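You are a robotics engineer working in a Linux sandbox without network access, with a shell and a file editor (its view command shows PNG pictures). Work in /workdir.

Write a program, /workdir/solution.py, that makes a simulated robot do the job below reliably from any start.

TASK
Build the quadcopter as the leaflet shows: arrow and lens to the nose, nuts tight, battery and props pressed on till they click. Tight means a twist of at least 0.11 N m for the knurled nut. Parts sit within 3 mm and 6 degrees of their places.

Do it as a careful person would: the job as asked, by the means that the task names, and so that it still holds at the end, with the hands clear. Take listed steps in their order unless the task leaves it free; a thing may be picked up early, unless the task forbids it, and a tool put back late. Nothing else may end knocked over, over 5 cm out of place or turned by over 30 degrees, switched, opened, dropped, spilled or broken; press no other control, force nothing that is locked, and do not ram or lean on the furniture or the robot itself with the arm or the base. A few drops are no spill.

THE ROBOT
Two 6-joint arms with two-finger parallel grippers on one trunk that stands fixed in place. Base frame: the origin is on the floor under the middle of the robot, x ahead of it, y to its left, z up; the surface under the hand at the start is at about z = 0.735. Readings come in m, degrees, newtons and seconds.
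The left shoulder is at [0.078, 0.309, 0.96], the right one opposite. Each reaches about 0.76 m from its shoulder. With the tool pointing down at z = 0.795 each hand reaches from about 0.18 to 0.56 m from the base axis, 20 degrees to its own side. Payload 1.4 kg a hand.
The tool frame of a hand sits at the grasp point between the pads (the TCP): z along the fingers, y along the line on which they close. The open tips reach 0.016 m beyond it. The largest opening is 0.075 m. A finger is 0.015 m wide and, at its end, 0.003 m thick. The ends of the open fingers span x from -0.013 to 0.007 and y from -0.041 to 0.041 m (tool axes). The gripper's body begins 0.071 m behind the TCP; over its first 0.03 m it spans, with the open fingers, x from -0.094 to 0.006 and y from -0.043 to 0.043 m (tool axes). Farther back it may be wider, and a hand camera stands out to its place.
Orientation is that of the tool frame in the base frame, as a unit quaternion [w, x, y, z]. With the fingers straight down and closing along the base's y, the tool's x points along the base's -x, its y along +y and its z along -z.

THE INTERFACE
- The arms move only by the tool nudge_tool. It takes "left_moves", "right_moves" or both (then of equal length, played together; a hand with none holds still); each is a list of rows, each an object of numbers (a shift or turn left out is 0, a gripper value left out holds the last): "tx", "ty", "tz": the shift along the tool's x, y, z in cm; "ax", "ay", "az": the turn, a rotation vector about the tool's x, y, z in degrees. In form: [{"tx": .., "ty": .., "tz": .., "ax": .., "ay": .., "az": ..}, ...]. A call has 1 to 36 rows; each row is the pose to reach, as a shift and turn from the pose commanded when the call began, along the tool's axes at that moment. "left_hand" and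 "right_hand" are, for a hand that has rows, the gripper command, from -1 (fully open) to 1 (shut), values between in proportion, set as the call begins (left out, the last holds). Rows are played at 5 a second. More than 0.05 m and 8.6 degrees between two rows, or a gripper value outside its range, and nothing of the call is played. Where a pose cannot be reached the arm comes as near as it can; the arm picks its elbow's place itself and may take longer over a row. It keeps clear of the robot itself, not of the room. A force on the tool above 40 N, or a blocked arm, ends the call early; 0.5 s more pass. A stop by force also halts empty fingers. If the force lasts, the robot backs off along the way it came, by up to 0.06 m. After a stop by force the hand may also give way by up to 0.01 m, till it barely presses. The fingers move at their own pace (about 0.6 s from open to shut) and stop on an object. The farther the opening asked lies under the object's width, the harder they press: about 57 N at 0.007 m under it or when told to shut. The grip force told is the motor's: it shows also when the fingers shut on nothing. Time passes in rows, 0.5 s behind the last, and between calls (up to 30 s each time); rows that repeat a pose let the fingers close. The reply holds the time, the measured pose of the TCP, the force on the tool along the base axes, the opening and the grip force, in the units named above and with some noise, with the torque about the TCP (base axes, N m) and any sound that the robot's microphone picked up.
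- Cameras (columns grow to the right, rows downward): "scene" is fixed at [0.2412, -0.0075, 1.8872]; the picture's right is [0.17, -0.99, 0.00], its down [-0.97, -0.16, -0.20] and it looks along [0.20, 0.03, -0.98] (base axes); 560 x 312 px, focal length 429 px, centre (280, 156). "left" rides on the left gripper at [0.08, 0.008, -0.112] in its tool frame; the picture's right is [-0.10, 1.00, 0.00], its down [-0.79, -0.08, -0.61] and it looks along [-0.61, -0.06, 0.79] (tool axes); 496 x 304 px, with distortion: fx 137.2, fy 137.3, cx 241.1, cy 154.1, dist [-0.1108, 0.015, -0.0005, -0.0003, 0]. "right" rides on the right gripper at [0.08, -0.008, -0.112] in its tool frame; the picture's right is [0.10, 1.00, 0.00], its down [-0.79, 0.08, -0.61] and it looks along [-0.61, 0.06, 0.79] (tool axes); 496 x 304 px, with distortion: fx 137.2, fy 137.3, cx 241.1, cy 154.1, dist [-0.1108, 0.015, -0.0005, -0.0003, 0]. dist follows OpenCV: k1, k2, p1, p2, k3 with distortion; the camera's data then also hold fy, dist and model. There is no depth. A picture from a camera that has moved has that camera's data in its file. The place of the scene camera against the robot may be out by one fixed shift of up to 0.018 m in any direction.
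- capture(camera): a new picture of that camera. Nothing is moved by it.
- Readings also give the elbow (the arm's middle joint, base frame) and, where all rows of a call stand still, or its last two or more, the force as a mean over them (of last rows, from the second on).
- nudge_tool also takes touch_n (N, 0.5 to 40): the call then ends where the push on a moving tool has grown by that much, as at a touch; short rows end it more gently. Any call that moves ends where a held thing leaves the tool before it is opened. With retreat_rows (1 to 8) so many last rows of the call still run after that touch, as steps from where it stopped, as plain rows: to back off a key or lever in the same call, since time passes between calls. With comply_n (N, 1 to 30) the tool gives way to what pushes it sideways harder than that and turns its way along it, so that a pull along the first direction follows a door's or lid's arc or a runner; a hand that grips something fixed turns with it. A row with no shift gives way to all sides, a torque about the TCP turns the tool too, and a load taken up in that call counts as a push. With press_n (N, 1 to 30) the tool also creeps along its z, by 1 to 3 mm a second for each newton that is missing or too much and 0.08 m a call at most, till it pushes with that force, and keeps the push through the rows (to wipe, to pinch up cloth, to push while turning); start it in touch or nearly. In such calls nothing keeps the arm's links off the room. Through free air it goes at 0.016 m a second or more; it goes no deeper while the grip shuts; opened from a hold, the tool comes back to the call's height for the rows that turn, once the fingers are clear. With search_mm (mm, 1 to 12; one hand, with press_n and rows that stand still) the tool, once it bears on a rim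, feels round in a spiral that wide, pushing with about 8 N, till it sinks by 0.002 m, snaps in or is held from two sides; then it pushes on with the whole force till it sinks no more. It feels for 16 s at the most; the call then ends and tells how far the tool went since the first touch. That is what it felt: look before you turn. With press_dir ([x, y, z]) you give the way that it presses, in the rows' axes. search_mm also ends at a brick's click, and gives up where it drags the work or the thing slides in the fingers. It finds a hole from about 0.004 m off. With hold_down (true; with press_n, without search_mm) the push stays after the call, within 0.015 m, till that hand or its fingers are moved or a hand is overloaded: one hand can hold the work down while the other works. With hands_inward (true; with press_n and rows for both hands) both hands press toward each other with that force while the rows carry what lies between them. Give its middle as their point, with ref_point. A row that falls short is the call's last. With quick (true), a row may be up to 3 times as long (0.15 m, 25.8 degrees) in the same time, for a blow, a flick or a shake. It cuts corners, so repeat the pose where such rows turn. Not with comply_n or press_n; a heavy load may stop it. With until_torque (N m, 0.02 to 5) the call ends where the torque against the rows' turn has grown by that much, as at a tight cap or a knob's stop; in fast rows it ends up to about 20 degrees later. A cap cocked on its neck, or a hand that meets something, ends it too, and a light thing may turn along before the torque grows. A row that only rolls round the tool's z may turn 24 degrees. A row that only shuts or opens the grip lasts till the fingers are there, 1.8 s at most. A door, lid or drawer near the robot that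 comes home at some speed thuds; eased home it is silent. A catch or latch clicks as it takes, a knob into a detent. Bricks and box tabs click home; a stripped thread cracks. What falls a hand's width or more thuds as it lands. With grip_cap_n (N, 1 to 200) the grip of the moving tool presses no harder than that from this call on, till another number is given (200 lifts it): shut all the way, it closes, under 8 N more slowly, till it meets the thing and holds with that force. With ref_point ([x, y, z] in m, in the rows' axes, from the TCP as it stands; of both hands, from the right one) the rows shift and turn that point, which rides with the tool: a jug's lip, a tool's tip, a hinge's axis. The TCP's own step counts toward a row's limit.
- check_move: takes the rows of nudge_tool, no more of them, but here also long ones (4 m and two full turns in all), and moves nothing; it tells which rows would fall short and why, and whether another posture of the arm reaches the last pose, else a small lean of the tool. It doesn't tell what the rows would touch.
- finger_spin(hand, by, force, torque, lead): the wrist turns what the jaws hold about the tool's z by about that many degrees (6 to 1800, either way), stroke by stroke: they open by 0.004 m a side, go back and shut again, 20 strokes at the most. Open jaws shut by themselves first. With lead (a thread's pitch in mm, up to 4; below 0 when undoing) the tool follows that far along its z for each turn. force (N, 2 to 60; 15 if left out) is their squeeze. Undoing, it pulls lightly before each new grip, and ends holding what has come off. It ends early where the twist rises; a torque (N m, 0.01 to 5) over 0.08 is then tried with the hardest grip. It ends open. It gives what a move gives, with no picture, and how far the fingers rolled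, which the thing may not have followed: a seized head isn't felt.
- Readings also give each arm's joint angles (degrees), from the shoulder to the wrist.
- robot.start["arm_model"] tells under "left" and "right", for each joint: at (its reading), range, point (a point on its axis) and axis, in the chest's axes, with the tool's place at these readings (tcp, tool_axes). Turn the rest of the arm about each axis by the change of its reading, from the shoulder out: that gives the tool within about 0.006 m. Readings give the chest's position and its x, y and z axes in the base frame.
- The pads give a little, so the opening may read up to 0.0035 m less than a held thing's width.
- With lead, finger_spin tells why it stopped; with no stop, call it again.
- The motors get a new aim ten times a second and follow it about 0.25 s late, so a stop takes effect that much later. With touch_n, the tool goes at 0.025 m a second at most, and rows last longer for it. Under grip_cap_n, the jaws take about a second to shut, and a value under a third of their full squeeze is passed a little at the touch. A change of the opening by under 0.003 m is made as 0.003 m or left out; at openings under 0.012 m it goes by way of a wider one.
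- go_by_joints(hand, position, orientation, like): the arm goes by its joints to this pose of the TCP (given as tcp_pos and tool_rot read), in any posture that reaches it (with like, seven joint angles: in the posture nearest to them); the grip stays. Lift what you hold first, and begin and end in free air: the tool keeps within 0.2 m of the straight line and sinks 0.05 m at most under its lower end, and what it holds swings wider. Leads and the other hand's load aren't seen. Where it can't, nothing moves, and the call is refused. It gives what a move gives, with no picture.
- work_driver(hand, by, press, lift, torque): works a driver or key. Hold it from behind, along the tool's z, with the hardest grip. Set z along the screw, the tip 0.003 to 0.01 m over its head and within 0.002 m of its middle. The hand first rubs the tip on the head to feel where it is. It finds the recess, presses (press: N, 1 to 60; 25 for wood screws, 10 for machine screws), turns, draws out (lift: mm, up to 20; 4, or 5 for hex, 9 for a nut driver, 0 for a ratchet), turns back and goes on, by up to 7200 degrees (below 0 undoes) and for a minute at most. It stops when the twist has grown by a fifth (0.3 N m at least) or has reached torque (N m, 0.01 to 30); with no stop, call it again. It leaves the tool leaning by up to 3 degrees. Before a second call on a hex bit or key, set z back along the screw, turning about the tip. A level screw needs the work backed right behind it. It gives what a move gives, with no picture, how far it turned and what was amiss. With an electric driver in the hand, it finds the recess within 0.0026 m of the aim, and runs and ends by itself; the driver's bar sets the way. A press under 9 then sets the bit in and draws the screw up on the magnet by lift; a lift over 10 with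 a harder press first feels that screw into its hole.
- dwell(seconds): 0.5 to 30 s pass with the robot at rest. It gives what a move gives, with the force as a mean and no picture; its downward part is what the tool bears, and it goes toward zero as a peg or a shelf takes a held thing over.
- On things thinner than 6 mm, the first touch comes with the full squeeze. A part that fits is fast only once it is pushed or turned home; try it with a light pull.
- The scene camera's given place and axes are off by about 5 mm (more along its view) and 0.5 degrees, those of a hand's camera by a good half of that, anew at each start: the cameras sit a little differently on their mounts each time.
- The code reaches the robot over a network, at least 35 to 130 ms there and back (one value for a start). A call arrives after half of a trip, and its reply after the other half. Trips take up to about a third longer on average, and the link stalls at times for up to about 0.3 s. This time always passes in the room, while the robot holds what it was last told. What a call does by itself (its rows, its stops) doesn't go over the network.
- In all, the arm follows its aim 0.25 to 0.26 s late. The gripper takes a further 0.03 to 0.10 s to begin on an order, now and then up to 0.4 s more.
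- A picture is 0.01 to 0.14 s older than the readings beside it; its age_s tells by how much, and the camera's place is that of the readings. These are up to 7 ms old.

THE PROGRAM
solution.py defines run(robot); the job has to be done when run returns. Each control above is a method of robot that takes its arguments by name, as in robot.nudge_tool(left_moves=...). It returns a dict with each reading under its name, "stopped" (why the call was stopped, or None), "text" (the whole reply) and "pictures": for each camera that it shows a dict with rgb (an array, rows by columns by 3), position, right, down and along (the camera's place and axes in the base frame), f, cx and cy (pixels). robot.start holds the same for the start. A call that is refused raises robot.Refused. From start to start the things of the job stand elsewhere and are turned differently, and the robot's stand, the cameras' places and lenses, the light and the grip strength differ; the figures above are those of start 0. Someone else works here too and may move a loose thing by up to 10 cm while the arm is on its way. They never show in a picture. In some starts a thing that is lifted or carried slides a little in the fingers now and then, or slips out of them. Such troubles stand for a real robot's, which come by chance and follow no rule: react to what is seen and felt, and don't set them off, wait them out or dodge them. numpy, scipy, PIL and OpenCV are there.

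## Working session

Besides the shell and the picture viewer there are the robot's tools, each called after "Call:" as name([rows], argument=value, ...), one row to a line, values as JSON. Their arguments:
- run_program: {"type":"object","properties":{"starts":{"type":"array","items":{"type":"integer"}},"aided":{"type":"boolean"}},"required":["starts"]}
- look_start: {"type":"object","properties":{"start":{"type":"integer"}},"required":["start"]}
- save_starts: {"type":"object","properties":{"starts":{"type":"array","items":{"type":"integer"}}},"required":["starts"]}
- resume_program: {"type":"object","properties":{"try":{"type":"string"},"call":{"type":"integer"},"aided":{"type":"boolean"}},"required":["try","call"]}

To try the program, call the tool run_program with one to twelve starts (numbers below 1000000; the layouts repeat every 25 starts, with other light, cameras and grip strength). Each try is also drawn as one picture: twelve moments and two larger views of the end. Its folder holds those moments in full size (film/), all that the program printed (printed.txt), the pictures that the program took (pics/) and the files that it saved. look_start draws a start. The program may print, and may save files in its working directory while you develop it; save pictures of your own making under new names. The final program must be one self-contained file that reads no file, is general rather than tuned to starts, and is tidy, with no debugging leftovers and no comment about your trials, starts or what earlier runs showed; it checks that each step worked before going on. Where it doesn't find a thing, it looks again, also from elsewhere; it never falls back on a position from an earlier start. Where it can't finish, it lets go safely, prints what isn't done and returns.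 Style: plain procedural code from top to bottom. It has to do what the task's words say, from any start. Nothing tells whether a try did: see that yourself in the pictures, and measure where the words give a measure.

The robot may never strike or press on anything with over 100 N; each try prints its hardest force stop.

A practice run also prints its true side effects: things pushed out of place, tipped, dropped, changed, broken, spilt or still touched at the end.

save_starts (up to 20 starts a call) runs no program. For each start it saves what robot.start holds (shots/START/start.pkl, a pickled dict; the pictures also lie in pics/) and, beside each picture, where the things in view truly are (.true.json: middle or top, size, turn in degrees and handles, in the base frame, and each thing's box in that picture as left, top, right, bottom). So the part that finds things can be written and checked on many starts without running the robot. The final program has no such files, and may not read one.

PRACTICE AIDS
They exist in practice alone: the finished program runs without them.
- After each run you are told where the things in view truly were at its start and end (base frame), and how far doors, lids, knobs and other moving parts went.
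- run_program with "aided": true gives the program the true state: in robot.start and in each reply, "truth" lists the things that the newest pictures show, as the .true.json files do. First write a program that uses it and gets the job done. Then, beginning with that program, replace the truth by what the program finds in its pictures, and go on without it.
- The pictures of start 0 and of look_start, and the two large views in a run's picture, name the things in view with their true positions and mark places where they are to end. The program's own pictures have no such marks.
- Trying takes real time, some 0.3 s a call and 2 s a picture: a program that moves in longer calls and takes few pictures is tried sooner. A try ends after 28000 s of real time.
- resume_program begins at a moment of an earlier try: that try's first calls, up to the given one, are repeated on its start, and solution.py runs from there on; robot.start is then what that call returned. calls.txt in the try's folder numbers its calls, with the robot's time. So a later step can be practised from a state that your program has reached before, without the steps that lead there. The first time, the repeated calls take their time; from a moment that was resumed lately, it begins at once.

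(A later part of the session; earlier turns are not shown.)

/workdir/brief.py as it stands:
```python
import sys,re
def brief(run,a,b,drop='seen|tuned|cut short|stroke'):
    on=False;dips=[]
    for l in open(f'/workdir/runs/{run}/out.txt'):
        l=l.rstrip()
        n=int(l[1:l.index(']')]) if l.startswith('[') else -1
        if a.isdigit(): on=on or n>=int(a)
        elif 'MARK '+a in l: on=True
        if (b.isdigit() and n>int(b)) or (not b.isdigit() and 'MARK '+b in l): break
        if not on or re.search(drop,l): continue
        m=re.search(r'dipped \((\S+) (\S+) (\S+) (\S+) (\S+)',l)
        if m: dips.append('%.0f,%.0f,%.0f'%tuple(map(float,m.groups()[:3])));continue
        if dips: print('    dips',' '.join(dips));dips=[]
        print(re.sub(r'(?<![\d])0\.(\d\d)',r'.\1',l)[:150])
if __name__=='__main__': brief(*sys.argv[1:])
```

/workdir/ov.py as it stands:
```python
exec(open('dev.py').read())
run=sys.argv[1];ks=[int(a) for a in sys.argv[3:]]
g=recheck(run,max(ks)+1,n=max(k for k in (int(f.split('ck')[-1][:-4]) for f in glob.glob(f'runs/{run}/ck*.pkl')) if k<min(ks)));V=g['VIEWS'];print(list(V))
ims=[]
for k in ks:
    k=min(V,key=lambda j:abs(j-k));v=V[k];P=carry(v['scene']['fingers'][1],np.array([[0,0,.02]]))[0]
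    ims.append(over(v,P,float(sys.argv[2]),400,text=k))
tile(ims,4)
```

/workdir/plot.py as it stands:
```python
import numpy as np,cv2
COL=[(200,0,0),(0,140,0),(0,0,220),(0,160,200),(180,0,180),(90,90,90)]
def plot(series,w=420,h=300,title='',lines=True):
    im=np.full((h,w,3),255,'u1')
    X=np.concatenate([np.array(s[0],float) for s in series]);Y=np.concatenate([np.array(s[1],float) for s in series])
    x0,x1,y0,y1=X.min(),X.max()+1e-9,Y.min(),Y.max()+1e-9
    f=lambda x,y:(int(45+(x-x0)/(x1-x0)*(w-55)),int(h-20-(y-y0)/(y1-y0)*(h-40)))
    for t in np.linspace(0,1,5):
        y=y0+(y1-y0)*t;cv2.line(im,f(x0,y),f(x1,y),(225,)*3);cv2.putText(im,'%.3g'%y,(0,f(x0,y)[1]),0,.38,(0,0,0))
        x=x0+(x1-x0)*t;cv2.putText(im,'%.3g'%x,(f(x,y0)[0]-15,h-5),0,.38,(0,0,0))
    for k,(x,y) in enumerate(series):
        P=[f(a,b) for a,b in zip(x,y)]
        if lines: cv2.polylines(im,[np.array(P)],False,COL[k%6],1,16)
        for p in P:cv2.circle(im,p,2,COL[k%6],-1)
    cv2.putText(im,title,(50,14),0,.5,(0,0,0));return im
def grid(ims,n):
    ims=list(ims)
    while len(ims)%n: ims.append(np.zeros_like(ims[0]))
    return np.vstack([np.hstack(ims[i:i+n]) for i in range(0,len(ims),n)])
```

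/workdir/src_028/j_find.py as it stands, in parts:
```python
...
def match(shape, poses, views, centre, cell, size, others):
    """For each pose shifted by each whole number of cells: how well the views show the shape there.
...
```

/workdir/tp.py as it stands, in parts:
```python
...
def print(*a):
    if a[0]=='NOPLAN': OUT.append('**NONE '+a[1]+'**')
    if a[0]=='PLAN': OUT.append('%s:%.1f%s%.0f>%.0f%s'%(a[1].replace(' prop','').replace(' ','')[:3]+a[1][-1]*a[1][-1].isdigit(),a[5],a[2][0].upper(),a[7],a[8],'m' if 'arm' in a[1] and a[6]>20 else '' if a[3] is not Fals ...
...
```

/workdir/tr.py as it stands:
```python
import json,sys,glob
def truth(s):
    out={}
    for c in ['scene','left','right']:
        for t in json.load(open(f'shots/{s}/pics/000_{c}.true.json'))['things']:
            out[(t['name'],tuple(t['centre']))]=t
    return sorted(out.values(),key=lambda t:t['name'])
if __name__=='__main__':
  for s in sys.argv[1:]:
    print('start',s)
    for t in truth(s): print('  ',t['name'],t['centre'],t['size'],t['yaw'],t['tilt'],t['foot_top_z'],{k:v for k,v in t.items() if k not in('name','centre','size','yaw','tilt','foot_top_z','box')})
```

```bash
cd /workdir && python3 brief.py 028_start172 375 470 "tuned|rub|stroke|back" | cut -c1-170 | head -50; echo; python3 brief.py 028_start158 556 700 "tuned|rub|stroke|back" | cut -c1-170 | head -50;  echo; python3 brief.py 028_start159 672 760 "tuned|rub|stroke|back" | cut -c1-170 | head -50
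```

```text
[375] MARK nut 4 t=890 real=1668
[375] PLAN nut 4 left (29 -29) 1 3.2 16.5 20 20.0
[377] there? 24 .49 1.0 ((1.0 .32 (.95 60)))
[380] down (.11 -.50 -2.3 -.10 -.11 -.43) (.25 .71 2.0) (30 43 107 51 79 26)
[381] down (-4.1 2.3 -4.3 .35 .48 -.14) (1.1 -.77 3.1) (30 43 106 51 79 25)
[382] down (2.8 -1.8 -.74 .12 -.10 -.17) (-1.5 .96 2.3) (30 43 108 50 79 25)
[383] the fingers have met something beside nut 4
[385] PLAN nut 4 right (29 -29) 1 4.3 16.5 30 30
[389] there? 8.3 .31 -.20 ((.10 90 (11.3 100)))
[396] PLAN nut 4 right (29 -29) 1 5.0 16.5 30 30
[400] there? 9.6 .59 -.10 ((.07 90 (15.7 97)))
[406] PLAN nut 4 left (-29 29) 1 2.5 16.5 17.6 45
[408] there? 24 .48 .78 ((1.0 .42 (9.5 28)))
[411] down (.44 .01 -1.5 .17 .35 -.01) (-.28 -.11 -1.0) (31 39 111 47 80 26)
[414] TEXT stopped in row 3 (left hand): the held thing left the tool; the commanded pose is now the measured one
[414] cut short: stopped in row 3 (left hand): the held thing left the tool; the commanded pose is now the measured one
[415] nut 4 is not between the fingers
[419] PLAN nut 4 right (29 -29) 1 5.5 16.5 30 30
[423] there? 10.3 .52 -.18 ((.07 90 (12.3 91)))
[429] NOPLAN nut 4 None
[433] PLAN nut 4 right (29 -29) 1 5.5 16.5 30 30
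[437] there? 10.2 .60 -.22 ((.12 90 (12.0 95)))
[444] PLAN nut 4 left (29 -29) 1 4.0 16.5 20 20.0
[446] there? 19.4 .33 .39 ((.97 .41 (4.3 .41)))
[449] down (1.8 -.30 .60 .16 .06 .02) (.20 -.09 .60) (31 43 108 49 79 26)
[453] nut 4 has slid in the fingers
[453] lifted (23 .79 2.3) 15.0 (6.3 .97)
[453] PLAN nut 4 left (29 -29) 1 1.5 16.5 19.5 21
[455] over (23 .80 .72) (668 .84 9.6) (-1.5 2.0 24 .56 .36 .16) (18.7 53 65 58 69 104)
[457]  seen (23 .62 .21) (678 .86 6.8) (.00 .00)
    dips -0,1,-5
[461]    down (-.07 .07 4.2 -.33 .14 .09) (.35 .61 2.6)
[466] round left 130 20.0 (-.38 .14 2.9) (982 .88 10.5) (31 61 50 63 107 61)

[556] MARK nut 4 t=1423 real=3389
[556] PLAN nut 4 right False 3 5.7 12.0 16.2 6.2
[558] there? 11.0 .00 .50 ((.47 90 (10.9 179)))
[562] PLAN nut 4 right False 2 5.0 16.5 25 40
[564] there? 30 .13 .59 ((.66 90 (8.0 122)))
[568] PLAN nut 4 right False 2 8.6 16.5 33 41
[570] there? 32 .14 .48 ((.63 90 (11.2 122)))
[574] PLAN nut 4 right False 2 4.7 16.5 25 40
[576] there? 30 .24 .39 ((.49 90 (13.9 136)))
[579] down (.95 .49 -.55 .11 -.16 -.12) (-2.0 -.38 4.2) (22 20 142 -1.8 109 34)
[583] lifted (26 .60 7.5) 14.6 (5.4 .76)
[583] PLAN nut 4 right False 2 3.8 16.5 26 40
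[588] there? 23 .25 .22 ((.58 .01 (3.7 36)))
[592] PLAN nut 4 right (29 29) 1 1.8 16.5 40 40
[594] there? 24 .70 .81 ((.81 .21 (.66 45)))
[597] down (-.94 -1.2 -.36 -.02 .29 .10) (-.29 -.30 -.51) (29 36 115 -3.9 65 -36)
[601] lifted (28 .77 .89) 15.7 (.66 .08)
[603] over (28 .77 .36) (1049 .82 14.7) (2.8 1.9 26 -.24 -.52 -.04) (26 53 65 19.3 91 .69)
[605]  seen (27 .70 .28) (1132 .83 12.7) (.00 .00)
    dips 2,2,1 2,2,1
[617]  seen (27 .64 .41) (1131 .81 21) (-.00 .00)
    dips -0,0,-2 -1,0,-6
[622]    down (-.15 .39 3.8 .19 .12 -.26) (-3.1 -.38 4.7)
[627] round right 95 45 (1.5 -1.3 1.7) (1172 .80 18.4) (18.9 65 49 34 56 -44)
[674] TEXT stopped in row 27 (right hand): the torque grew by the amount asked; the commanded pose is now the measured one
[674] cut short: stopped in row 27 (right hand): the torque grew by the amount asked; the commanded pose is now the measured one
[676]   resists? .66 (.44 1.7 -.88 .48 1.3 1.2) (.13 -.14 .24) (-2.6 -3.7 1.3)
[680] TEXT stopped in row 7 (right hand): the torque grew by the amount asked; the commanded pose is now the measured one
[680] cut short: stopped in row 7 (right hand): the torque grew by the amount asked; the commanded pose is now the measured one
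[682]   resists? 1.1 (.38 -2.1 .95 -1.3 1.6 1.5) (.08 .03 .28) (1.5 -.50 .53)
[686] seated? 30 .67 (.12 -.12 -.64 -.00 -.01 1.0)
[687] MARK nut 2 t=2017 real=4846
[687] PLAN nut 2 right (-29 29) 1 1.6 16.5 35 35
[689] there? 23 .65 .64 ((.63 .08 (.17 15.1)))
[692] down (.66 .18 .83 .03 -.26 -.13) (-1.5 .01 1.7) (-14.2 29 124 15.3 59 -70)
[696] lifted (27 .81 .92) 15.7 (1.2 .37)
[698] over (27 .81 .35) (1090 .75 7.2) (-1.3 3.8 23 -.11 -.32 .72) (31 45 78 21 102 16.7)
[700]  seen (27 .53 .13) (1109 .73 11.5) (.00 .00)

[672] MARK nut 4 t=1859 real=4635
[672] PLAN nut 4 right False 2 3.8 16.5 28 38
[674] there? 29 .18 .62 ((.54 90 (9.6 134)))
[678] PLAN nut 4 left False 2503 10.2 12.0 18.8 41
[682] there? 26 .22 .53 ((.63 90 (9.6 92)))
[688] PLAN nut 4 right False 2 4.4 16.5 30 35
[690] there? 29 .47 .35 ((.46 90 (12.6 136)))
[693] down (.77 -.60 -.03 -.25 .14 -.34) (-.89 -.62 .19) (52 35 113 17.9 120 60)
[697] lifted (28 .59 6.4) 14.8 (3.2 .37)
[702] there? 23 .30 -.05 ((.12 .00 (3.1 169)))
[706] PLAN nut 4 left (-29 29) 1 1.6 16.5 35 35
[710] there? 25 .65 .83 ((.83 .31 (.98 .43)))
[713] down (-1.3 3.5 -2.6 .45 .70 .24) (.01 -.50 .00) (48 48 90 9.0 75 -20)
[714] down (.50 2.0 .32 .63 .79 .16) (-.42 1.2 -.41) (48 48 92 7.7 75 -20)
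[718] lifted (22 .48 .62) 14.8 (1.2 .73)
[718] PLAN nut 4 left (-29 29) 1 1.4 16.5 36 36
[720] over (22 .81 .35) (1000 .74 7.3) (-1.7 .46 27 -.30 .06 -.36) (31 48 72 25 89 .72)
[722]  seen (22 .71 .52) (1026 .72 6.0) (.00 .00)
    dips -0,1,1 -0,-0,1
[732]  seen (23 .75 .72) (1034 .71 9.2) (-.00 .00)
    dips -1,0,1 -2,0,-6
[741]    down (-1.3 -.40 4.0 -.06 .37 -.06) (-.39 -.01 5.5)
[746] round left 100 40 (1.7 .55 3.6) (1123 .78 6.2) (38 59 58 38 123 53)
```

```bash
cd /workdir && cat > st.py <<'EOF'
import glob,re,numpy as np
rows=[]
for f in sorted(glob.glob('runs/02[4-8]_start*/out.txt')):
    cur=None
    for l in open(f):
        m=re.match(r'\[(\d+)\] PLAN (\w+ prop) \d (\w+) \(([-\d. ]+)\) \d+ [\d.]+ [\d.]+ ([\d.]+) ([\d.]+)',l)
        if ' PLAN ' in l or ' MARK ' in l:
            if cur and cur['seen']: rows.append(cur)
            cur=None
        if m: cur=dict(f=f[5:17],call=m[1],hand=m[3],seat=m[4],tilt=float(m[6]),seen=[],snap=False,q=None,pressed=0)
        elif cur:
            m=re.match(r'\[\d+\]  seen \(([\d.]+) ([\d.]+) [\d.]+\) \(([\d.]+) ',l)
            if m: cur['seen'].append(float(m[3]))
            if '] over ' in l: cur['q']=[float(v) for v in re.findall(r'\(([^()]*)\)',l)[-1].split()]
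            if 'snap' in l: cur['snap']=True
            if 'pressed' in l: cur['pressed']+=1
print(len(rows))
def stat(sel,t):
    r=[x for x in rows if sel(x)]
    if r: print(t,len(r),'tries %.2f'%np.mean([len(x['seen']) for x in r]),'snap %.2f'%np.mean([x['snap'] for x in r]),'nopress %.2f'%np.mean([x['pressed']==0 for x in r]))
for a,b in ((0,300),(300,500),(500,800),(800,2000)): stat(lambda x:a<=x['seen'][0]<b,f'samples {a}-{b}')
for a,b in ((0,8),(8,20),(20,33),(33,45),(45,70)): stat(lambda x:a<=x['tilt']<b,f'tilt {a}-{b}')
for a,b in ((0,50),(50,58),(58,70),(70,90),(90,170)): stat(lambda x:x['q'] and a<=x['q'][2]<b,f'elbow {a}-{b}')
for s in set(x['seat'] for x in rows):
    for h in ('left','right'): stat(lambda x:x['seat']==s and x['hand']==h,s+' '+h)
for x in rows:
    if not x['snap']: print(x['f'],x['call'],x['hand'],x['seat'],x['tilt'],len(x['seen']),x['seen'][0],x['pressed'],x['q'])
EOF
python3 st.py
```

```text
212
samples 0-300 44 tries 1.98 snap 0.91 nopress 0.07
samples 300-500 50 tries 1.32 snap 0.96 nopress 0.00
samples 500-800 26 tries 1.35 snap 1.00 nopress 0.00
samples 800-2000 92 tries 1.86 snap 0.92 nopress 0.04
tilt 0-8 55 tries 1.55 snap 0.98 nopress 0.02
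tilt 8-20 49 tries 1.71 snap 0.90 nopress 0.04
tilt 20-33 48 tries 1.85 snap 0.92 nopress 0.06
tilt 33-45 31 tries 1.45 snap 1.00 nopress 0.00
tilt 45-70 29 tries 1.93 snap 0.90 nopress 0.03
elbow 0-50 21 tries 2.67 snap 0.76 nopress 0.10
elbow 50-58 40 tries 1.75 snap 0.95 nopress 0.05
elbow 58-70 70 tries 1.61 snap 0.94 nopress 0.03
elbow 70-90 62 tries 1.35 snap 0.98 nopress 0.00
elbow 90-170 19 tries 1.89 snap 0.95 nopress 0.05
-95 95 left 36 tries 1.61 snap 0.94 nopress 0.00
-95 95 right 14 tries 1.07 snap 1.00 nopress 0.00
-95 -95 right 51 tries 1.47 snap 0.98 nopress 0.02
95 -95 right 55 tries 1.75 snap 0.91 nopress 0.05
95 95 left 45 tries 2.24 snap 0.89 nopress 0.07
95 95 right 11 tries 1.27 snap 1.00 nopress 0.00
024_start111 793 left 95 95 25.0 10 977.0 0 [25.0, 53.0, 62.0, 35.0, 92.0, 10.2]
024_start111 1034 left 95 95 24.0 10 930.0 0 [25.0, 53.0, 64.0, 38.0, 97.0, 26.0]
024_start113 947 right 95 -95 30.0 10 882.0 0 [14.5, 57.0, 56.0, 37.0, 96.0, 17.2]
024_start121 1243 left 95 95 63.0 10 859.0 0 [23.0, 74.0, 45.0, 0.37, 95.0, 5.1]
025_start124 877 right 95 -95 15.0 10 216.0 5 [29.0, 63.0, 47.0, 63.0, 103.0, -109.0]
025_start129 1109 left -95 95 11.0 4 444.0 5 [22.0, 49.0, 71.0, 52.0, 85.0, -31.0]
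025_start129 1202 left -95 95 11.1 5 477.0 5 [22.0, 50.0, 68.0, 53.0, 84.0, -35.0]
026_start167 846 left 95 95 45.0 1 912.0 2 [22.0, 66.0, 48.0, 21.0, 94.0, 3.2]
027_start136 675 right -95 -95 0.29 6 230.0 0 [32.0, 36.0, 93.0, 48.0, 88.0, -10.6]
028_start149 818 right 95 -95 15.0 6 210.0 0 [28.0, 61.0, 51.0, 62.0, 103.0, -106.0]
028_start149 964 right 95 -95 15.0 6 210.0 0 [28.0, 62.0, 49.0, 63.0, 103.0, -107.0]
028_start149 1128 right 95 -95 25.0 3 906.0 3 [21.0, 53.0, 63.0, 38.0, 96.0, 16.3]
028_start159 866 left 95 95 45.0 1 910.0 5 [21.0, 66.0, 48.0, 18.7, 92.0, 3.9]
```

```bash
cd /workdir && python3 brief.py 028_start126 203 262 "tuned|rub|stroke|back" | cut -c1-170 | head -40; echo; python3 brief.py 028_start164 225 262 "tuned|rub|stroke|back" | cut -c1-170 | head -30;  echo; python3 brief.py 028_start159 973 1134 "tuned|rub|stroke|back|down" | cut -c1-170 | head -70; echo; python3 brief.py 028_start160 603 640 "tuned|rub|stroke|back" | cut -c1-170 | head -30
```

```text
[203] MARK clamp t=485 real=859
[203] PLAN clamp right (.00 .00) 1 1.9 46 30 30
[205] there? 172 .67 .33 ((.26 2.3 (3.3 2.8)))
[208] down (2.1 2.4 2.3 .47 -.09 .05) (1.6 2.5 -.48) (54 68 49 38 73 -28)
[209] down (.56 -.57 .73 .31 -.31 -.08) (.59 1.0 -.79) (54 69 46 39 73 -28)
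[213] lifted (145 .30 6.3) 44 (5.7 .48)
[213] PLAN clamp right (.00 .00) 1 1.8 46 30 30
[215] over (145 .46 3.5) (990 .81 12.3) (.52 -.62 24 .32 -.13 .22) (34 51 66 36 106 34)
[217]  seen (141 .41 .90) (1031 .80 6.2) (.00 .00)
    dips 2,2,6 4,3,5
[224]  seen (142 .39 2.0) (1039 .77 5.4) (-.00 .00)
    dips 2,2,6 2,2,5
[234] something else is in the way
[234] NOPLAN clamp right
[239] there? 156 .74 .11 ((.11 .72 (.34 90)))
[239] PLAN clamp right (.00 .00) 1 2.0 13.4 20.0 20.0
[241] there? 131 .65 .22 ((.20 .84 (2.4 89)))
[244] down (-1.2 .95 .06 -.14 .10 .01) (-.41 .49 .30) (39 31 117 13.4 101 36)
[248] lifted (108 .84 .61) 12.5 (1.6 .57)
[250] over (110 .82 .43) (827 .87 4.6) (.92 -.75 26 -.03 -.15 .29) (30 49 67 44 85 -10.6)
[252]  seen (105 .79 1.3) (831 .87 4.7) (.00 .00)

[225] MARK clamp t=547 real=892
[225] PLAN clamp right (.00 .00) 1 2.3 13.4 35 35
[227] there? 133 .76 .29 ((.29 1.1 (7.5 1.4)))
[230] down (.07 -1.6 -4.7 -.39 .36 -.14) (-1.9 -1.8 -.31) (53 57 71 17.6 93 7.3)
[231] down (-1.3 -.04 -1.9 -.47 .43 .06) (-1.4 -1.5 -.11) (52 57 72 16.9 93 7.3)
[232] down (.41 .34 -2.2 -.23 .24 -.03) (1.0 .28 -.39) (52 57 72 17.3 93 7.3)
[237] lifted (106 .67 .61) 12.8 (3.5 .76)
[238] TEXT stopped in row 6 (right hand): the held thing left the tool; the commanded pose is now the measured one
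[238] cut short: stopped in row 6 (right hand): the held thing left the tool; the commanded pose is now the measured one
[239] NOPLAN clamp right
[240] clamp is not between the fingers
[246] PLAN clamp left (.00 .00) 1 2.8 13.4 29 35
[248] there? 127 .81 .27 ((.27 9.6 (1.0 .98)))
[251] down (-.26 .54 -1.4 .20 -.08 -.11) (.30 -.10 .20) (20 25 128 -1.6 84 -24)
[255] lifted (115 .81 4.0) 12.2 (2.1 1.1)
[257] over (113 .67 1.6) (836 .80 3.4) (-1.5 1.2 26 .25 .15 -.12) (29 50 68 27 79 -14.2)
[259]  seen (112 .76 1.5) (838 .76 3.8) (.00 .00)

[973] MARK green prop 1 t=2739 real=6438
[973] PLAN green prop 1 right False 2 2.8 14.4 20 20.0
[975] there? 106 .15 .25 ((.29 178 (19.7 179)))
[979] PLAN green prop 1 right False 2 2.8 14.4 20.0 20.0
[981] there? 87 .25 .21 ((.25 1.5 (12.3 2.8)))
[985] PLAN green prop 1 right False 2 2.8 14.4 20.0 20.0
[987] there? 87 .33 .21 ((.54 148 (18.6 168)))
[993] the fingers have met something beside green prop 1
[995] PLAN green prop 1 right False 2 3.8 14.4 20 20.0
[997] there? 83 .33 .42 ((.55 .78 (12.6 2.7)))
[1001] PLAN green prop 1 right False 2 3.6 14.4 20 20.0
[1003] there? 90 .37 .37 ((.52 .75 (12.9 179)))
[1007] PLAN green prop 1 right False 2 3.6 14.4 20 20.0
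[1009] there? 90 .44 .38 ((.50 .80 (12.5 179)))
[1015] the fingers have met something beside green prop 1
[1017] PLAN green prop 1 right False 2 4.4 14.4 20.0 20.0
[1019] there? 105 .43 .09 ((.36 1.4 (11.7 179)))
[1023] PLAN green prop 1 right False 2 4.4 14.4 20.0 20.0
[1025] there? 105 .44 .10 ((.37 1.4 (11.7 178)))
[1029] PLAN green prop 1 right False 2 4.3 14.4 20 20.0
[1031] there? 91 .45 .41 ((.50 .69 (12.2 .89)))
[1037] the fingers have met something beside green prop 1
[1039] PLAN green prop 1 right False 2 5.4 14.4 .01 .00
[1041] there? 94 .37 .32 ((.47 .28 (11.8 .53)))
[1045] PLAN green prop 1 right False 2 5.1 14.4 20.0 20.0
[1047] there? 106 .41 .06 ((.32 .95 (11.6 1.2)))
[1051] PLAN green prop 1 right False 2 5.1 14.4 20.0 20.0
[1053] there? 106 .40 .07 ((.34 .83 (11.9 178)))
[1059] the fingers have met something beside green prop 1
[1061] PLAN green prop 1 right False 2 6.2 14.4 .01 .00
[1063] there? 95 .37 .26 ((.49 .71 (12.5 180)))
[1067] PLAN green prop 1 right False 2 6.3 14.4 30 30
[1069] there? 105 .40 .07 ((.30 1.1 (12.7 1.1)))
[1073] PLAN green prop 1 right False 2 6.3 14.4 30 30
[1075] there? 106 .28 .08 ((.28 1.3 (12.4 1.3)))
[1079] PLAN green prop 1 right False 2 6.3 14.4 30 30
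[1081] there? 107 .32 .09 ((.33 1.3 (12.9 1.4)))
[1088] lifted (118 .28 6.1) 14.1 (3.1 .54)
[1088] PLAN green prop 1 right False 2 4.6 14.4 30 30
[1093] there? 105 .09 .09 ((.59 91 (25 158)))
[1093] PLAN green prop 1 right False 2 7.1 14.4 42 36
[1095] there? 114 .93 .63 ((.62 90 (.32 1.7)))
[1103] lifted (104 .99 3.1) 13.3 (1.0 2.1)
[1109] there? 71 .92 .60 ((.60 .39 (.07 .37)))
[1109] PLAN green prop 1 right (-95 -95) 1 3.4 14.4 10.0 10.3
[1111] there? 90 .84 .74 ((.74 .22 (.28 .28)))
[1118] lifted (97 .80 1.5) 14.1 (3.6 .40)
[1120] over (98 .68 .22) (445 .87 2.1) (.87 -1.8 27 -.08 .01 -.49) (26 45 76 46 88 -27)
[1122]  seen (96 .73 .31) (386 .86 2.0) (.00 .00)
    dips -1,0,-1 -1,-1,-5
[1128]   pressed 16 16 (-.96 -.02 1.8 -.35 .14 .10) (-.17 -.20 4.1) 14.1
[1129] TEXT heard: snap
[1129]   pressed 24 24 (-.95 -.30 .29 -.35 .14 .00) (.47 -.40 1.9) 14.1
[1134] MARK orange prop 2 t=3196 real=7017
[1134] PLAN orange prop 2 right False 2 4.8 14.4 4.2 59

[603] MARK green prop 1 t=1612 real=3461
[603] PLAN green prop 1 right False 2 5.1 14.4 29 46
[605] there? 93 .98 .31 ((.31 90 (.24 1.1)))
[608] down (-.74 -1.9 -5.1 -1.1 .37 -.01) (-1.1 -.66 2.9) (-30 47 101 45 59 70)
[609] down (-.85 -1.8 -4.9 -1.0 .46 -.01) (.06 -.30 2.7) (-30 47 101 45 59 70)
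[610] down (-.85 -2.1 -4.9 -1.1 .38 -.01) (.07 -.00 2.9) (-30 47 101 45 59 70)
[615] lifted (122 .93 32) 12.2 (4.6 3.2)
[616] TEXT stopped in row 18 (right hand): the held thing left the tool; the commanded pose is now the measured one
[616] cut short: stopped in row 18 (right hand): the held thing left the tool; the commanded pose is now the measured one
[617] PLAN green prop 1 right False 2 4.6 14.4 15.3 46
[618] green prop 1 is not between the fingers
[624] PLAN green prop 1 right False 3 6.8 20.0 9.0 9.0
[628] there? 94 .67 .42 ((.41 91 (.44 .90)))
[631] down (-.73 1.6 -.50 -.01 -.09 .14) (1.3 -1.1 2.6) (8.4 50 82 42 90 6.0)
[635] lifted (103 .75 2.1) 18.7 (.79 2.1)
[640] there? 94 .76 .35 ((.34 91 (.61 .97)))
[640] PLAN green prop 1 left False 2 5.1 14.4 52 40
```

```bash
cd /workdir && python3 tr.py 9 | grep -i "prop"; python3 ov.py 028_start159 .16 975 987 1009 1041 1063 1081 1083 1088; grep -h "green prop" runs/*_start1{09,34}/out.txt | head -20
```

```text
   green push-on prop [0.486, -0.253, 0.754] [0.127, 0.015, 0.02] 153.0 90 [0.746, 0.763] {}
   orange push-on prop [0.4, -0.375, 0.757] [0.127, 0.015, 0.02] -90.0 0 [0.747, 0.766] {}
[975]
[124] Not done: arm 1, arm 2, arm 3, arm 4, clamp, driver, camera, autopilot, deck, nut 1, nut 2, nut 3, nut 4, battery, green prop 1, green prop 2, orange prop 1, orange prop 2.
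[764] MARK green prop 2 t=2283 real=5474
[764] PLAN green prop 2 right False 2 7.7 14.4 22 56
[778] PLAN green prop 2 left (95 95) 1 4.8 14.4 45 45
[789] PLAN green prop 2 left (95 95) 1 4.3 14.4 45 45
[902] MARK green prop 1 t=2555 real=6097
[902] PLAN green prop 1 right False 2 2.9 14.4 20 20.0
[908] PLAN green prop 1 right False 2 2.8 14.4 20 20.0
[916] the fingers have met something beside green prop 1
[918] PLAN green prop 1 right False 2 3.8 14.4 20.0 20.0
[924] PLAN green prop 1 right False 2 3.5 14.4 15.0 15.0
[930] PLAN green prop 1 right False 2 4.4 14.4 29 62
[936] PLAN green prop 1 right (-95 -95) 1 2.4 14.4 10.0 10.2
[944] the fingers have met something beside green prop 1
[946] PLAN green prop 1 right (-95 -95) 1 3.0 14.4 10.0 10.2
[953] PLAN green prop 1 right False 2 6.1 14.4 26 39
[967] PLAN green prop 1 right (-95 -95) 1 2.3 14.4 10.0 10.2
[1070] SQUARE green prop 1 -4.0 frame -1.5 room 15.0
[1077]   square green prop 1 -4.1 4.1 frame -1.6 force 0.50 (-93 -94 45)
[1080]   square green prop 1 -3.6 3.6 frame -1.5 force 0.50 (-94 -93 45)
```

View /workdir/v/a.png

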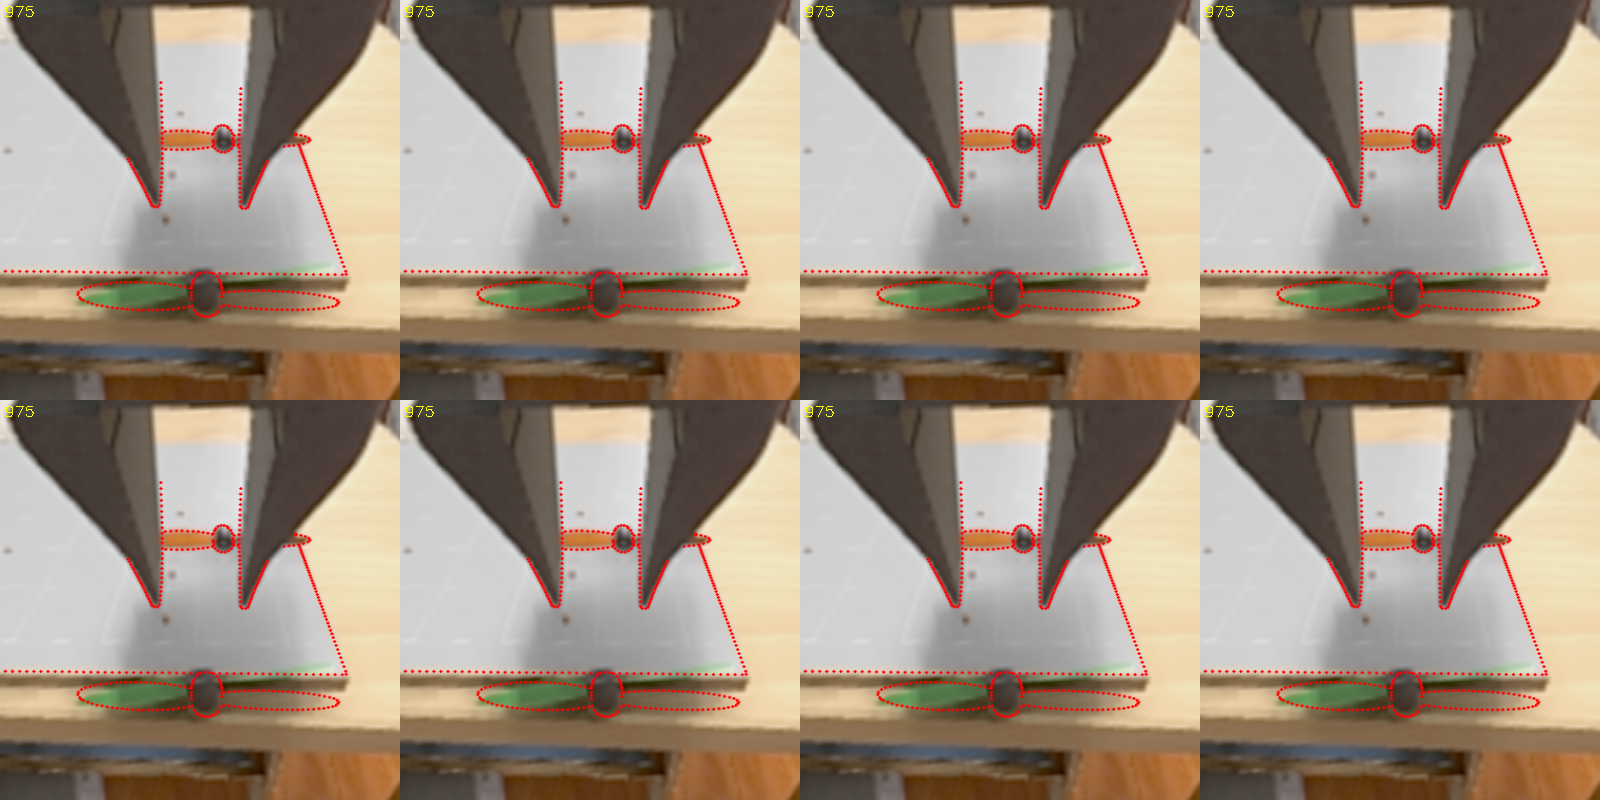

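```bash
cd /workdir && cat src/k_spot.py; sed -n 1,125p src/j_find.py
```

```text
LYING = {kind: [shifted(T, -carry(T, ANCHOR[kind][None])[0] * [1, 1, 0])
                for T in (rested(kind, pose(R=R)) for R in LOOKS[kind][3])] for kind in LOOKS}
END_FOR_END = pose((0, 0, 0.012), turn(1, 180))


def standing_about(name):
    """The shapes and poses of the other things that are known and not held."""
    return [(SHAPES[thing['kind']], thing['T']) for other, thing in THINGS.items()
            if other != name and thing['known'] and not thing['hand']]


def likely_spots(name, views, count):
    """Places on the table where the views show the part's telling colour; without one, its stand and its last place."""
    colour = LOOKS[THINGS[name]['kind']][0]
    centre, cell, size = np.array([-0.01, 0, 0.008]), 0.003, (146, 426)
    if colour not in TINTS:
        return [STAND * [1, 1, 0]] + [THINGS[name]['T'][:3, 3] * [1, 1, 0]] * ('seen' in THINGS[name])
    total, weights = 0, 0.3
    for view in views:
        image, weight = ground_picture(view, centre, cell, size, standing_about(name))
        total, weights = total + tint_score(image, colour).clip(0) * weight, weights + weight
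    scores = cv2.GaussianBlur(total / weights, (0, 0), 2) - 0.05
    return [ground_grid(centre, cell, size)[spot] * [1, 1, 0] for spot in peaks(scores, count, 8)]


def best_views(views, point, count):
    """The views that show the ground round a point best."""
    worth = [ground_picture(view, point, 0.003, (16, 16), [])[1].mean() for view in views]
    return [views[i] for i in np.argsort(worth)[::-1][:count] if worth[i] > 0.25 * max(worth) > 0]


def refined(name, T, views, H):
    """The pose near T at which the part rests on the heights H and suits the views, and how well its edges do."""
    kind = THINGS[name]['kind']
    for spread in (spreads((2.5, 2.5, 1), (3, 3, 4)), spreads((1, 1, .5), (1.5, 1.5, 2))):
        if kind != 'clamp' or np.linalg.norm((T[:3, 3] - STAND)[:2]) > 0.012:
            T = rested(kind, T, H)
        L = lever(carry(T, SHAPES[kind]['middle'][None])[0], T[:3, 3])
        P, merit = L @ np.diag(spread ** 2) @ L.T, 0
        for view in views:
            scene = {**{key: value for key, value in view['scene'].items() if key not in THINGS},
                     **dict(enumerate(standing_about(name))), name: (SHAPES[kind], T)}
            S = np.diag(np.r_[spreads(.6, .5), .2] ** 2)
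            S[:6, :6] += P
            fit = fit_outlines(view, scene, [name], S, ARMS[view['hand']]['errors'][SWELL])
            if fit and fit[2][0] > 6:
                T = nudged(T, P @ np.linalg.solve(S, fit[0])[:6])
                P = P - P @ np.linalg.solve(np.eye(7) + fit[1] @ S, fit[1])[:6, :6] @ P
                merit += fit[2][0] * (fit[3][0] - 0.4) - fit[4] / 2
    return T, merit


def hole_shows(view, T):
    """By what share the middle of an upright nut's top is darker than the face round it."""
    spots = np.mgrid[-1:2, -1:2].reshape(2, -1).T[:, None] + np.r_[[(0, 0)], ring(0, 0, 4.8, 12)]
    level = sample(view['image'], project(view, carry(T, np.insert(spots, 2, 12, -1) * MM)))[..., :2].mean(-1)
    return np.clip(1 - level[:, 0] / (level[:, 1:].min(1) + 0.01), 0.1, 0.3).max()


def likeness(name, T, views):
    """How well the views show the part at T: the score, and its share of a perfect one."""
    shape, is_nut = SHAPES[THINGS[name]['kind']], THINGS[name]['kind'] == 'nut'
    T = T @ END_FOR_END if is_nut and lean(T) > 150 else T
    middle, cell = carry(T, shape['middle'][None])[0], 0.0012
    size, score, whole = fft.next_fast_len(int(2.6 * shape['radius'] / cell) + 16), 0, 3
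    for view in views:
        scores, (perfect,) = match(shape, [T], [view], middle, cell, size + size % 2, standing_about(name))
        own = best_shifts(scores, cell, 0.0018)[0][0]
        score += own * (0.5 + 3.3 * hole_shows(view, T) if is_nut and lean(T) < 30 else 1)
        whole += perfect
    return score, score / whole


def may_balance(kind, T, H):
    """Whether a part lies so near to an edge of the board that it may or may not have tipped over it."""
    ground = height_at(H, carry(T, SKIN[kind]))
    return bool(ground.min() < 0 and ground.max() == 0 and gap_between(rested(kind, T, H), T)[1] > 8)


def poses_at(name, spot, views, reach, H):
    """Tries every way that the part can lie within reach of a spot; gives its likeness and pose, the best first."""
    kind = THINGS[name]['kind']
    shape, symmetry = SHAPES[kind], LOOKS[kind][2]
    views = best_views(views, spot, 3)
    if not views:
        return []
    extent = np.linalg.norm(shape['points'] - ANCHOR[kind], axis=1).max()
    cell, step = np.clip(extent / 16, 0.0012, 0.0028), np.clip(0.7 / extent, 6, 15)
    size = 2 * fft.next_fast_len(int((1.15 * extent + reach) / cell) + 4)
    ground = shifted(np.eye(4), spot + UP * min(height_at(H, spot), 0))
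    if kind == 'clamp':
        ground[2, 3] = 0.005
    found = []
    for lying in LYING[kind]:
        poses = ground @ pose(R=turn(2, np.arange(0, symmetry, step))) @ lying
        scores, perfect = match(shape, poses, views, carry(poses[0], ANCHOR[kind][None])[0], cell, size,
                                standing_about(name))
        scores, shifts = best_shifts(scores, cell, reach)
        tops = (scores >= np.roll(scores, 1)) & (scores >= np.roll(scores, -1))
        tops = [i for i in np.argsort(-scores) if tops[i]][:4 if kind in ('autopilot', 'camera') else 2]
        found += [(scores[i], shifted(poses[i], shifts[i])) for i in tops]
    least = max(0.75 * max(score for score, _ in found), 0)
    found = [refined(name, T, views, ground) for score, T in found if score > least
             for ground in [H] + [None] * may_balance(kind, T, H)]
    found = [(likeness(name, T, views), T, merit) for T, merit in found]
    found.sort(key=lambda f: -(0.12 * f[0][0] + f[2] * (kind != 'nut')) * (1 + 0.1 * f[1][2, 2]))
    return [(share, T) for (_, share), T, _ in found]


def note_lying(name, T):
    """Takes a loose part to be at T; one that stands on level ground is known to touch it all round.

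    A nut's two ends look alike: it keeps its way up, and one that has toppled off the board points away from it.
    """
    off_board = unit(T[:3, 3] - T[:3, 3].clip((-0.205, -0.44, -1), (0.165, 0.44, 1)))
    if THINGS[name]['kind'] == 'nut' and T[:3, 2] @ (THINGS[name]['T'][:3, 2] + 0.9 * off_board) < 0:
        T = T @ END_FOR_END
    put(name, T, spreads(1, 2))
    rest = rested(THINGS[name]['kind'], T, heights([name]))
    if lean(rest) < 0.2 and lean(T) < 5 and min(abs(rest[2, 3]), abs(rest[2, 3] - TABLE_TOP)) < 0.0003:
        learn(thing_slopes(name)[2:5], twist_between(T, rest)[2:5], spreads(.15, .25)[2:5])


def find_parts(views):
    """Looks in the views for every part whose place is not known; tells whether all are known now."""
    for kind in LOOKS:
        missing = [name for name, thing in THINGS.items() if thing['kind'] == kind and not thing['known']]
        tried = []
        while missing:
            name, H = missing.pop(0), heights()
            outcomes = [(likeness(name, T, best_views(views, T[:3, 3], 3))[1], T) for _, T in tried]
            for spot in likely_spots(name, views, 6):
                if all(np.linalg.norm(spot - other) > 0.012 for other, _ in tried) and all(o[0] < 0.4 for o in outcomes):
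                    for share, T in poses_at(name, spot, views, LOOKS[kind][1] * MM, H)[:1]:
                        tried.append((spot, T))
                        outcomes.append((share, T))
            share, T = max(outcomes, key=lambda o: o[0], default=(0, None))
            if share > 0.2:
                note_lying(name, T)
    return all(thing['known'] for thing in THINGS.values())


def look_round(point, hand=None):
    """Pictures of a place from two sides, by the hand that is nearer to it unless one is given."""
    hand = hand or ('left' if carry(inverse(WORLD['stand']), point[None])[0, 1] > 0 else 'right')
    views, maps = [], terrain()
    for swing in (30, -30):
        q = viewing_angles(hand, point * [1, 1, 0], 0.09, maps, swing, 15)
        if q is not None and travel(hand, q, maps):
            views.append(look(hand))
    return views


def find_again(name):
    """Forgets where a part is and looks for it: near its last place first, then everywhere and from close by."""
    thing = THINGS[name]
    last = carry(place_of(name), ANCHOR[thing['kind']][None])[0]
    thing.update(known=False, hand=None, placed=False)
    if thing.get('seen'):
        find_parts(look_round(last))
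    for shift in (0.02, -0.04):
        if not thing['known']:
            views = survey(shift)
            find_parts(views)
            for spot in likely_spots(name, views, 3):
                if not thing['known']:
                    find_parts(look_round(spot))
    return thing['known']
# ---------------------------------------------------------------- finding parts

# For each colour: its hue, the hue's leeway (degrees) and the least strength that counts.
TINTS = {'purple': (-104, 30, .3), 'red': (-40, 22, .55), 'blue': (-174, 25, .33), 'teal': (134, 24, .28),
         'green': (87, 28, .33), 'yellow': (31, 15, .7), 'brass': (31, 15, .55), 'orange': (0, 17, .8),
         'cork': (8, 18, .4)}
UPRIGHT, SIDES, OVERTURNED = np.eye(3), [turn(0, 90), turn(0, -90)], turn(0, 180)
# For each kind: its telling colour, how far that lies from its origin, the turn that leaves it the same, its ways to lie.
LOOKS = {
    'battery': ('teal', 20, 180, [UPRIGHT, SIDES[0]]),
    'driver': ('blue', 20, 90, [UPRIGHT, OVERTURNED]),
    'autopilot': ('red', 20, 360, [UPRIGHT, OVERTURNED]),
    'camera': ('yellow', 15, 360, [UPRIGHT, OVERTURNED, turn(1, 90)] + SIDES),
    'deck': ('purple', 55, 360, [UPRIGHT, OVERTURNED] + SIDES),
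    'arm': ('purple', 15, 360, [UPRIGHT] + SIDES),
    'green prop': ('green', 50, 360, [UPRIGHT, SIDES[0], turn(1, 13) @ OVERTURNED]),
    'orange prop': ('orange', 50, 360, [UPRIGHT, SIDES[0], turn(1, 13) @ OVERTURNED]),
    'nut': ('brass', 12, 180, [UPRIGHT, SIDES[0]]),
    'clamp': ('silver', 120, 90, [UPRIGHT])}
ANCHOR = {kind: np.array([ARM_LENGTH * MM * (kind == 'arm'), 0, 0.01]) for kind in KIT}


def tint_score(image, colour):
    """From -1 to 1: how surely each pixel has that colour."""
    r, g, b = np.moveaxis(np.log(image + 0.08), -1, 0)
    u, v = r - b, 2 * g - r - b
    strength = np.hypot(u, v)
    if colour == 'dark':
        return np.minimum((0.6 - image.mean(-1)) / 0.2, (0.45 - strength) / 0.1).clip(-0.4, 0.7)
    if colour not in TINTS:
        return np.minimum((image.mean(-1) - 0.35) / 0.2, (0.3 - strength) / 0.1).clip(-0.5, 0)
    hue, leeway, least = TINTS[colour]
    off = abs((np.degrees(np.arctan2(v, u)) - hue + 180) % 360 - 180)
    return np.minimum((strength - least) / 0.12, (leeway - off) / 6).clip(-0.35, 1)


def edge_field(image, half):
    """Edges as complex numbers with twice their angle, near 1 in size where the step is well over half."""
    dx, dy = (cv2.Sobel(image, -1, *order).reshape(image.shape[:2] + (-1,)) / 4 for order in ((1, 0), (0, 1)))
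    field = ((dx * dx - dy * dy) + 2j * dx * dy).mean(-1)
    return field / (abs(field) + half ** 2)


def ground_grid(centre, cell, size):
    steps = (np.stack(np.meshgrid(*(np.arange(n) - n // 2 for n in size)), -1)) * cell
    return centre + np.concatenate([steps, np.zeros_like(steps[..., :1])], -1)


def paint(shape, T, eye, centre, cell, canvas):
    """Draws a shape's colour numbers onto the ground, as seen from the eye."""
    points = carry(T, shape['points'])
    points = eye + (points - eye) * ((eye[2] - centre[2]) / np.maximum(eye[2] - points[:, 2], 0.01))[:, None]
    spots = ((points[:, :2] - centre[:2]) / cell + np.array(canvas.shape[::-1]) // 2).clip(-2000, 2000)
    spots = np.rint(spots * 16).astype(np.int32)
    for s in np.argsort(shape['centres'] @ T[2, :3]):
        cv2.fillConvexPoly(canvas, cv2.convexHull(spots[shape['spans'][s]]), int(shape['colour'][s]) + 1, shift=4)
    return canvas


def ground_picture(view, centre, cell, size, others):
    """A view laid onto the ground, and how much each cell counts; the other things and the hand do not count."""
    if 'clear' not in view:
        pixels = coarse_pixels(view, 4)
        own = [view['scene'][name] for name in view['scene'] if name == 'fingers' or name in view.get('load', ())]
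        clear = cast(own, view['T'][:3, 3], rays_through(view, pixels))[1] < 0
        clear = cv2.erode(clear.reshape(-1, len(view['image']) // 4).T.astype(np.float32), np.ones((3, 3)))
        view['clear'] = cv2.resize(clear, view['image'].shape[1::-1])
    points, eye = ground_grid(centre, cell, size), view['T'][:3, 3]
    pixels, far = project(view, points), np.linalg.norm(points - eye, axis=-1)
    sharpness = (cell * view['f'][0]) ** 2 * (eye[2] - centre[2]) / far ** 3
    weight = in_picture(view, pixels) * sample(view['clear'], pixels) * np.minimum(sharpness, (cell / 0.0012) ** 2)
    below = eye + (points - eye) * (eye[2] - TABLE_TOP) / (eye[2] - centre[2])
    weight *= (below[..., 0] > -0.228) & (abs(below[..., 1]) < 0.615)
    taken = np.zeros(size[::-1], np.uint8)
    for shape, T in others:
        paint(shape, T, eye, centre, cell, taken)
    taken = cv2.dilate(taken, np.ones((3, 3)), iterations=max(1, round(0.002 / cell)))
    image = sample(cv2.GaussianBlur(view['image'], (0, 0), 0.5) if cell > 0.002 else view['image'], pixels)
    return image, (weight * (taken == 0)).astype(np.float32)


def match(shape, poses, views, centre, cell, size, others):
    """For each pose shifted by each whole number of cells: how well the views show the shape there.

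    Also gives what a perfect likeness would score without a shift.
    """
    colours = [list(COLOURS)[c] for c in np.unique(shape['colour'])]
    total, perfect = np.zeros((len(poses), size, size // 2 + 1), np.complex64), np.zeros(len(poses))
    for view in views:
        image, weight = ground_picture(view, centre, cell, (size, size), others)
        edges = edge_field(np.log(image + 0.15), 0.16) * weight
        seen = np.array([tint_score(image, c) * weight for c in colours] + [edges.real, edges.imag], np.float32)
        drawn = np.zeros((len(poses),) + seen.shape, np.float32)
        for i, T in enumerate(poses):
            canvas = paint(shape, T, view['T'][:3, 3], centre, cell / 2, np.zeros((2 * size, 2 * size), np.uint8))
            masks = np.stack([cv2.resize((canvas == COLOUR_ID[c] + 1).astype(np.float32), (size, size),
                                         interpolation=cv2.INTER_AREA) for c in colours], -1)
            edges = edge_field(masks, 0.3) * 0.0015 / cell
            drawn[i, :-2], drawn[i, -2], drawn[i, -1] = np.moveaxis(masks, -1, 0), edges.real, edges.imag
            telling = masks @ [c in TINTS or 0.7 * (c == 'dark') for c in colours]
            perfect[i] += ((telling + abs(edges)) * np.maximum(weight, 0.3 * weight.max())).sum()
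        total += (fft.rfft2(seen) * fft.rfft2(drawn).conj()).sum(1)
    return fft.fftshift(fft.irfft2(total, (size, size)), axes=(1, 2)), perfect


def best_shifts(scores, cell, reach):
    """For each map of scores: the best one within reach of no shift, and its shift."""
    shifts = ground_grid(np.zeros(3), cell, scores.shape[1:]).reshape(-1, 3)
    near = np.nonzero(np.linalg.norm(shifts, axis=1) <= reach)[0]
    scores = scores.reshape(len(scores), -1)[:, near]
    return scores.max(1), shifts[near[scores.argmax(1)]]


def peaks(scores, count, apart):
    """The rows and columns of the highest values that lie so many cells apart."""
    scores, found = scores.astype(np.float32), []
    while len(found) < count and scores.max() > 0:
        row, column = np.unravel_index(scores.argmax(), scores.shape)
        found.append((row, column))
        cv2.circle(scores, (int(column), int(row)), apart, 0, -1)
    return found


def locate_board(hand):
    """Looks for the frame in its jig with the cork pads round it, and tries each likely place on the board's outline."""
```

```bash
cd /workdir && sed -n 120,160p dev.py; sed -n '/^def look(/,/^def /p' src/*.py; sed -n '/^def note_reading/,/^def /p' src/*.py;  sed -n '/^def rested/,/^def /p' src/*.py; sed -n '/^def put(/,/^def /p' src/*.py
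```

```text
def tile(ims,per=4,fn='v/a.png'):
    ims=list(ims)
    while len(ims)%min(per,len(ims)): ims.append(ims[0]*0)
    show(fn,np.vstack([np.hstack(ims[i:i+per]) for i in range(0,len(ims),per)]))

def fake_loose(run,stop):
    """like fake, but keeps in step with the log at every capture"""
    r=fake(run,stop);log=r.log
    def move(**kw):
        if POS[0]>=min(len(log),stop): raise End('end')
        if log[POS[0]][0]!='capture': POS[0]+=1
        i=POS[0]-1
        while log[i][0]=='capture' or isinstance(log[i][2],str): i-=1
        return unpack(log[i][2])
    def capture(**kw):
        while True:
            if POS[0]>=min(len(log),stop): raise End('end')
            POS[0]+=1
            if log[POS[0]-1][0]=='capture': break
            r.note(log[POS[0]-1][2])
        if log[POS[0]-1][1]!=kw: raise End('other camera at %d'%POS[0])
        return unpack(log[POS[0]-1][2])
    r.capture=capture;r.nudge_tool=r.go_by_joints=r.dwell=move
    return r
def look(hand):
    view = digest(hand, WORLD['robot'].capture(camera=hand)['pictures'][hand])
    WORLD['views'] = WORLD['views'][-23:] + [view]
    return view


def pointing(hand, target, tilt, roll=0, swing=0):
def note_reading(reading):
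    WORLD['reading'] = reading
    WORLD['clicks'] += any(sound in str(reading.get('heard')) for sound in ('snap', 'click'))
    for hand, arm in ARMS.items():
        note_motion(hand, read_angles(hand, reading))
        arm['opening'] = reading[hand + '_opening']
# ---------------------------------------------------------------- fitting the shapes to the pictures

def scene_now(hand=None):
def rested(kind, T, H=None):
    """The pose near T in which a part lies at rest on the heights H, or on level ground."""
    for _ in range(4):
        points, centre = carry(T, SKIN[kind]), T[:3, 3] + T[:3, :3] @ WEIGHT_AT[kind]
        arms, ground = points - centre, 0 if H is None else height_at(H, points)
        rise = np.c_[np.ones(len(points)), arms[:, 1], -arms[:, 0]]
        sink, *tilt = linprog([1, 0, 0], -rise, points[:, 2] - ground, bounds=[(-1, 1), (-.12, .12), (-.12, .12)]).x
        step = np.r_[0, 0, sink, tilt, 0]
        T = nudged(T, lever(centre, T[:3, 3]) @ step)
        if np.abs(tilt).max() < 0.01:
            break
    return T
# ---------------------------------------------------------------- moving arms with soft, sticky joints

STIFFNESS = np.radians([80, 80, 80, 10, 10, 10.0])
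# A joint moves only when its command leads by some degrees: more under load, and not the same to both sides.
LOAD_FRICTION, SLACK = np.array([0, .12, 0, .5, 0, 0]), np.array([0, -.29, -.16, -.03, 0, 0])
PARKED = np.array([-15, 5, 95, 75, 90, 0.0])
OPEN = 0.075


def begin_arms(robot):
def put(name, T, spread):
    """Forgets all about a thing's pose and takes it to be T in the board's frame."""
    thing, P = THINGS[name], WORLD['spread']
    thing.update(T=T, hand=None, known=True, seen=True)
    P[thing['slot']:thing['slot'] + 6] = P[:, thing['slot']:thing['slot'] + 6] = 0
    loosen(thing['slot'], spread)


def hand_over(name, hand):
```

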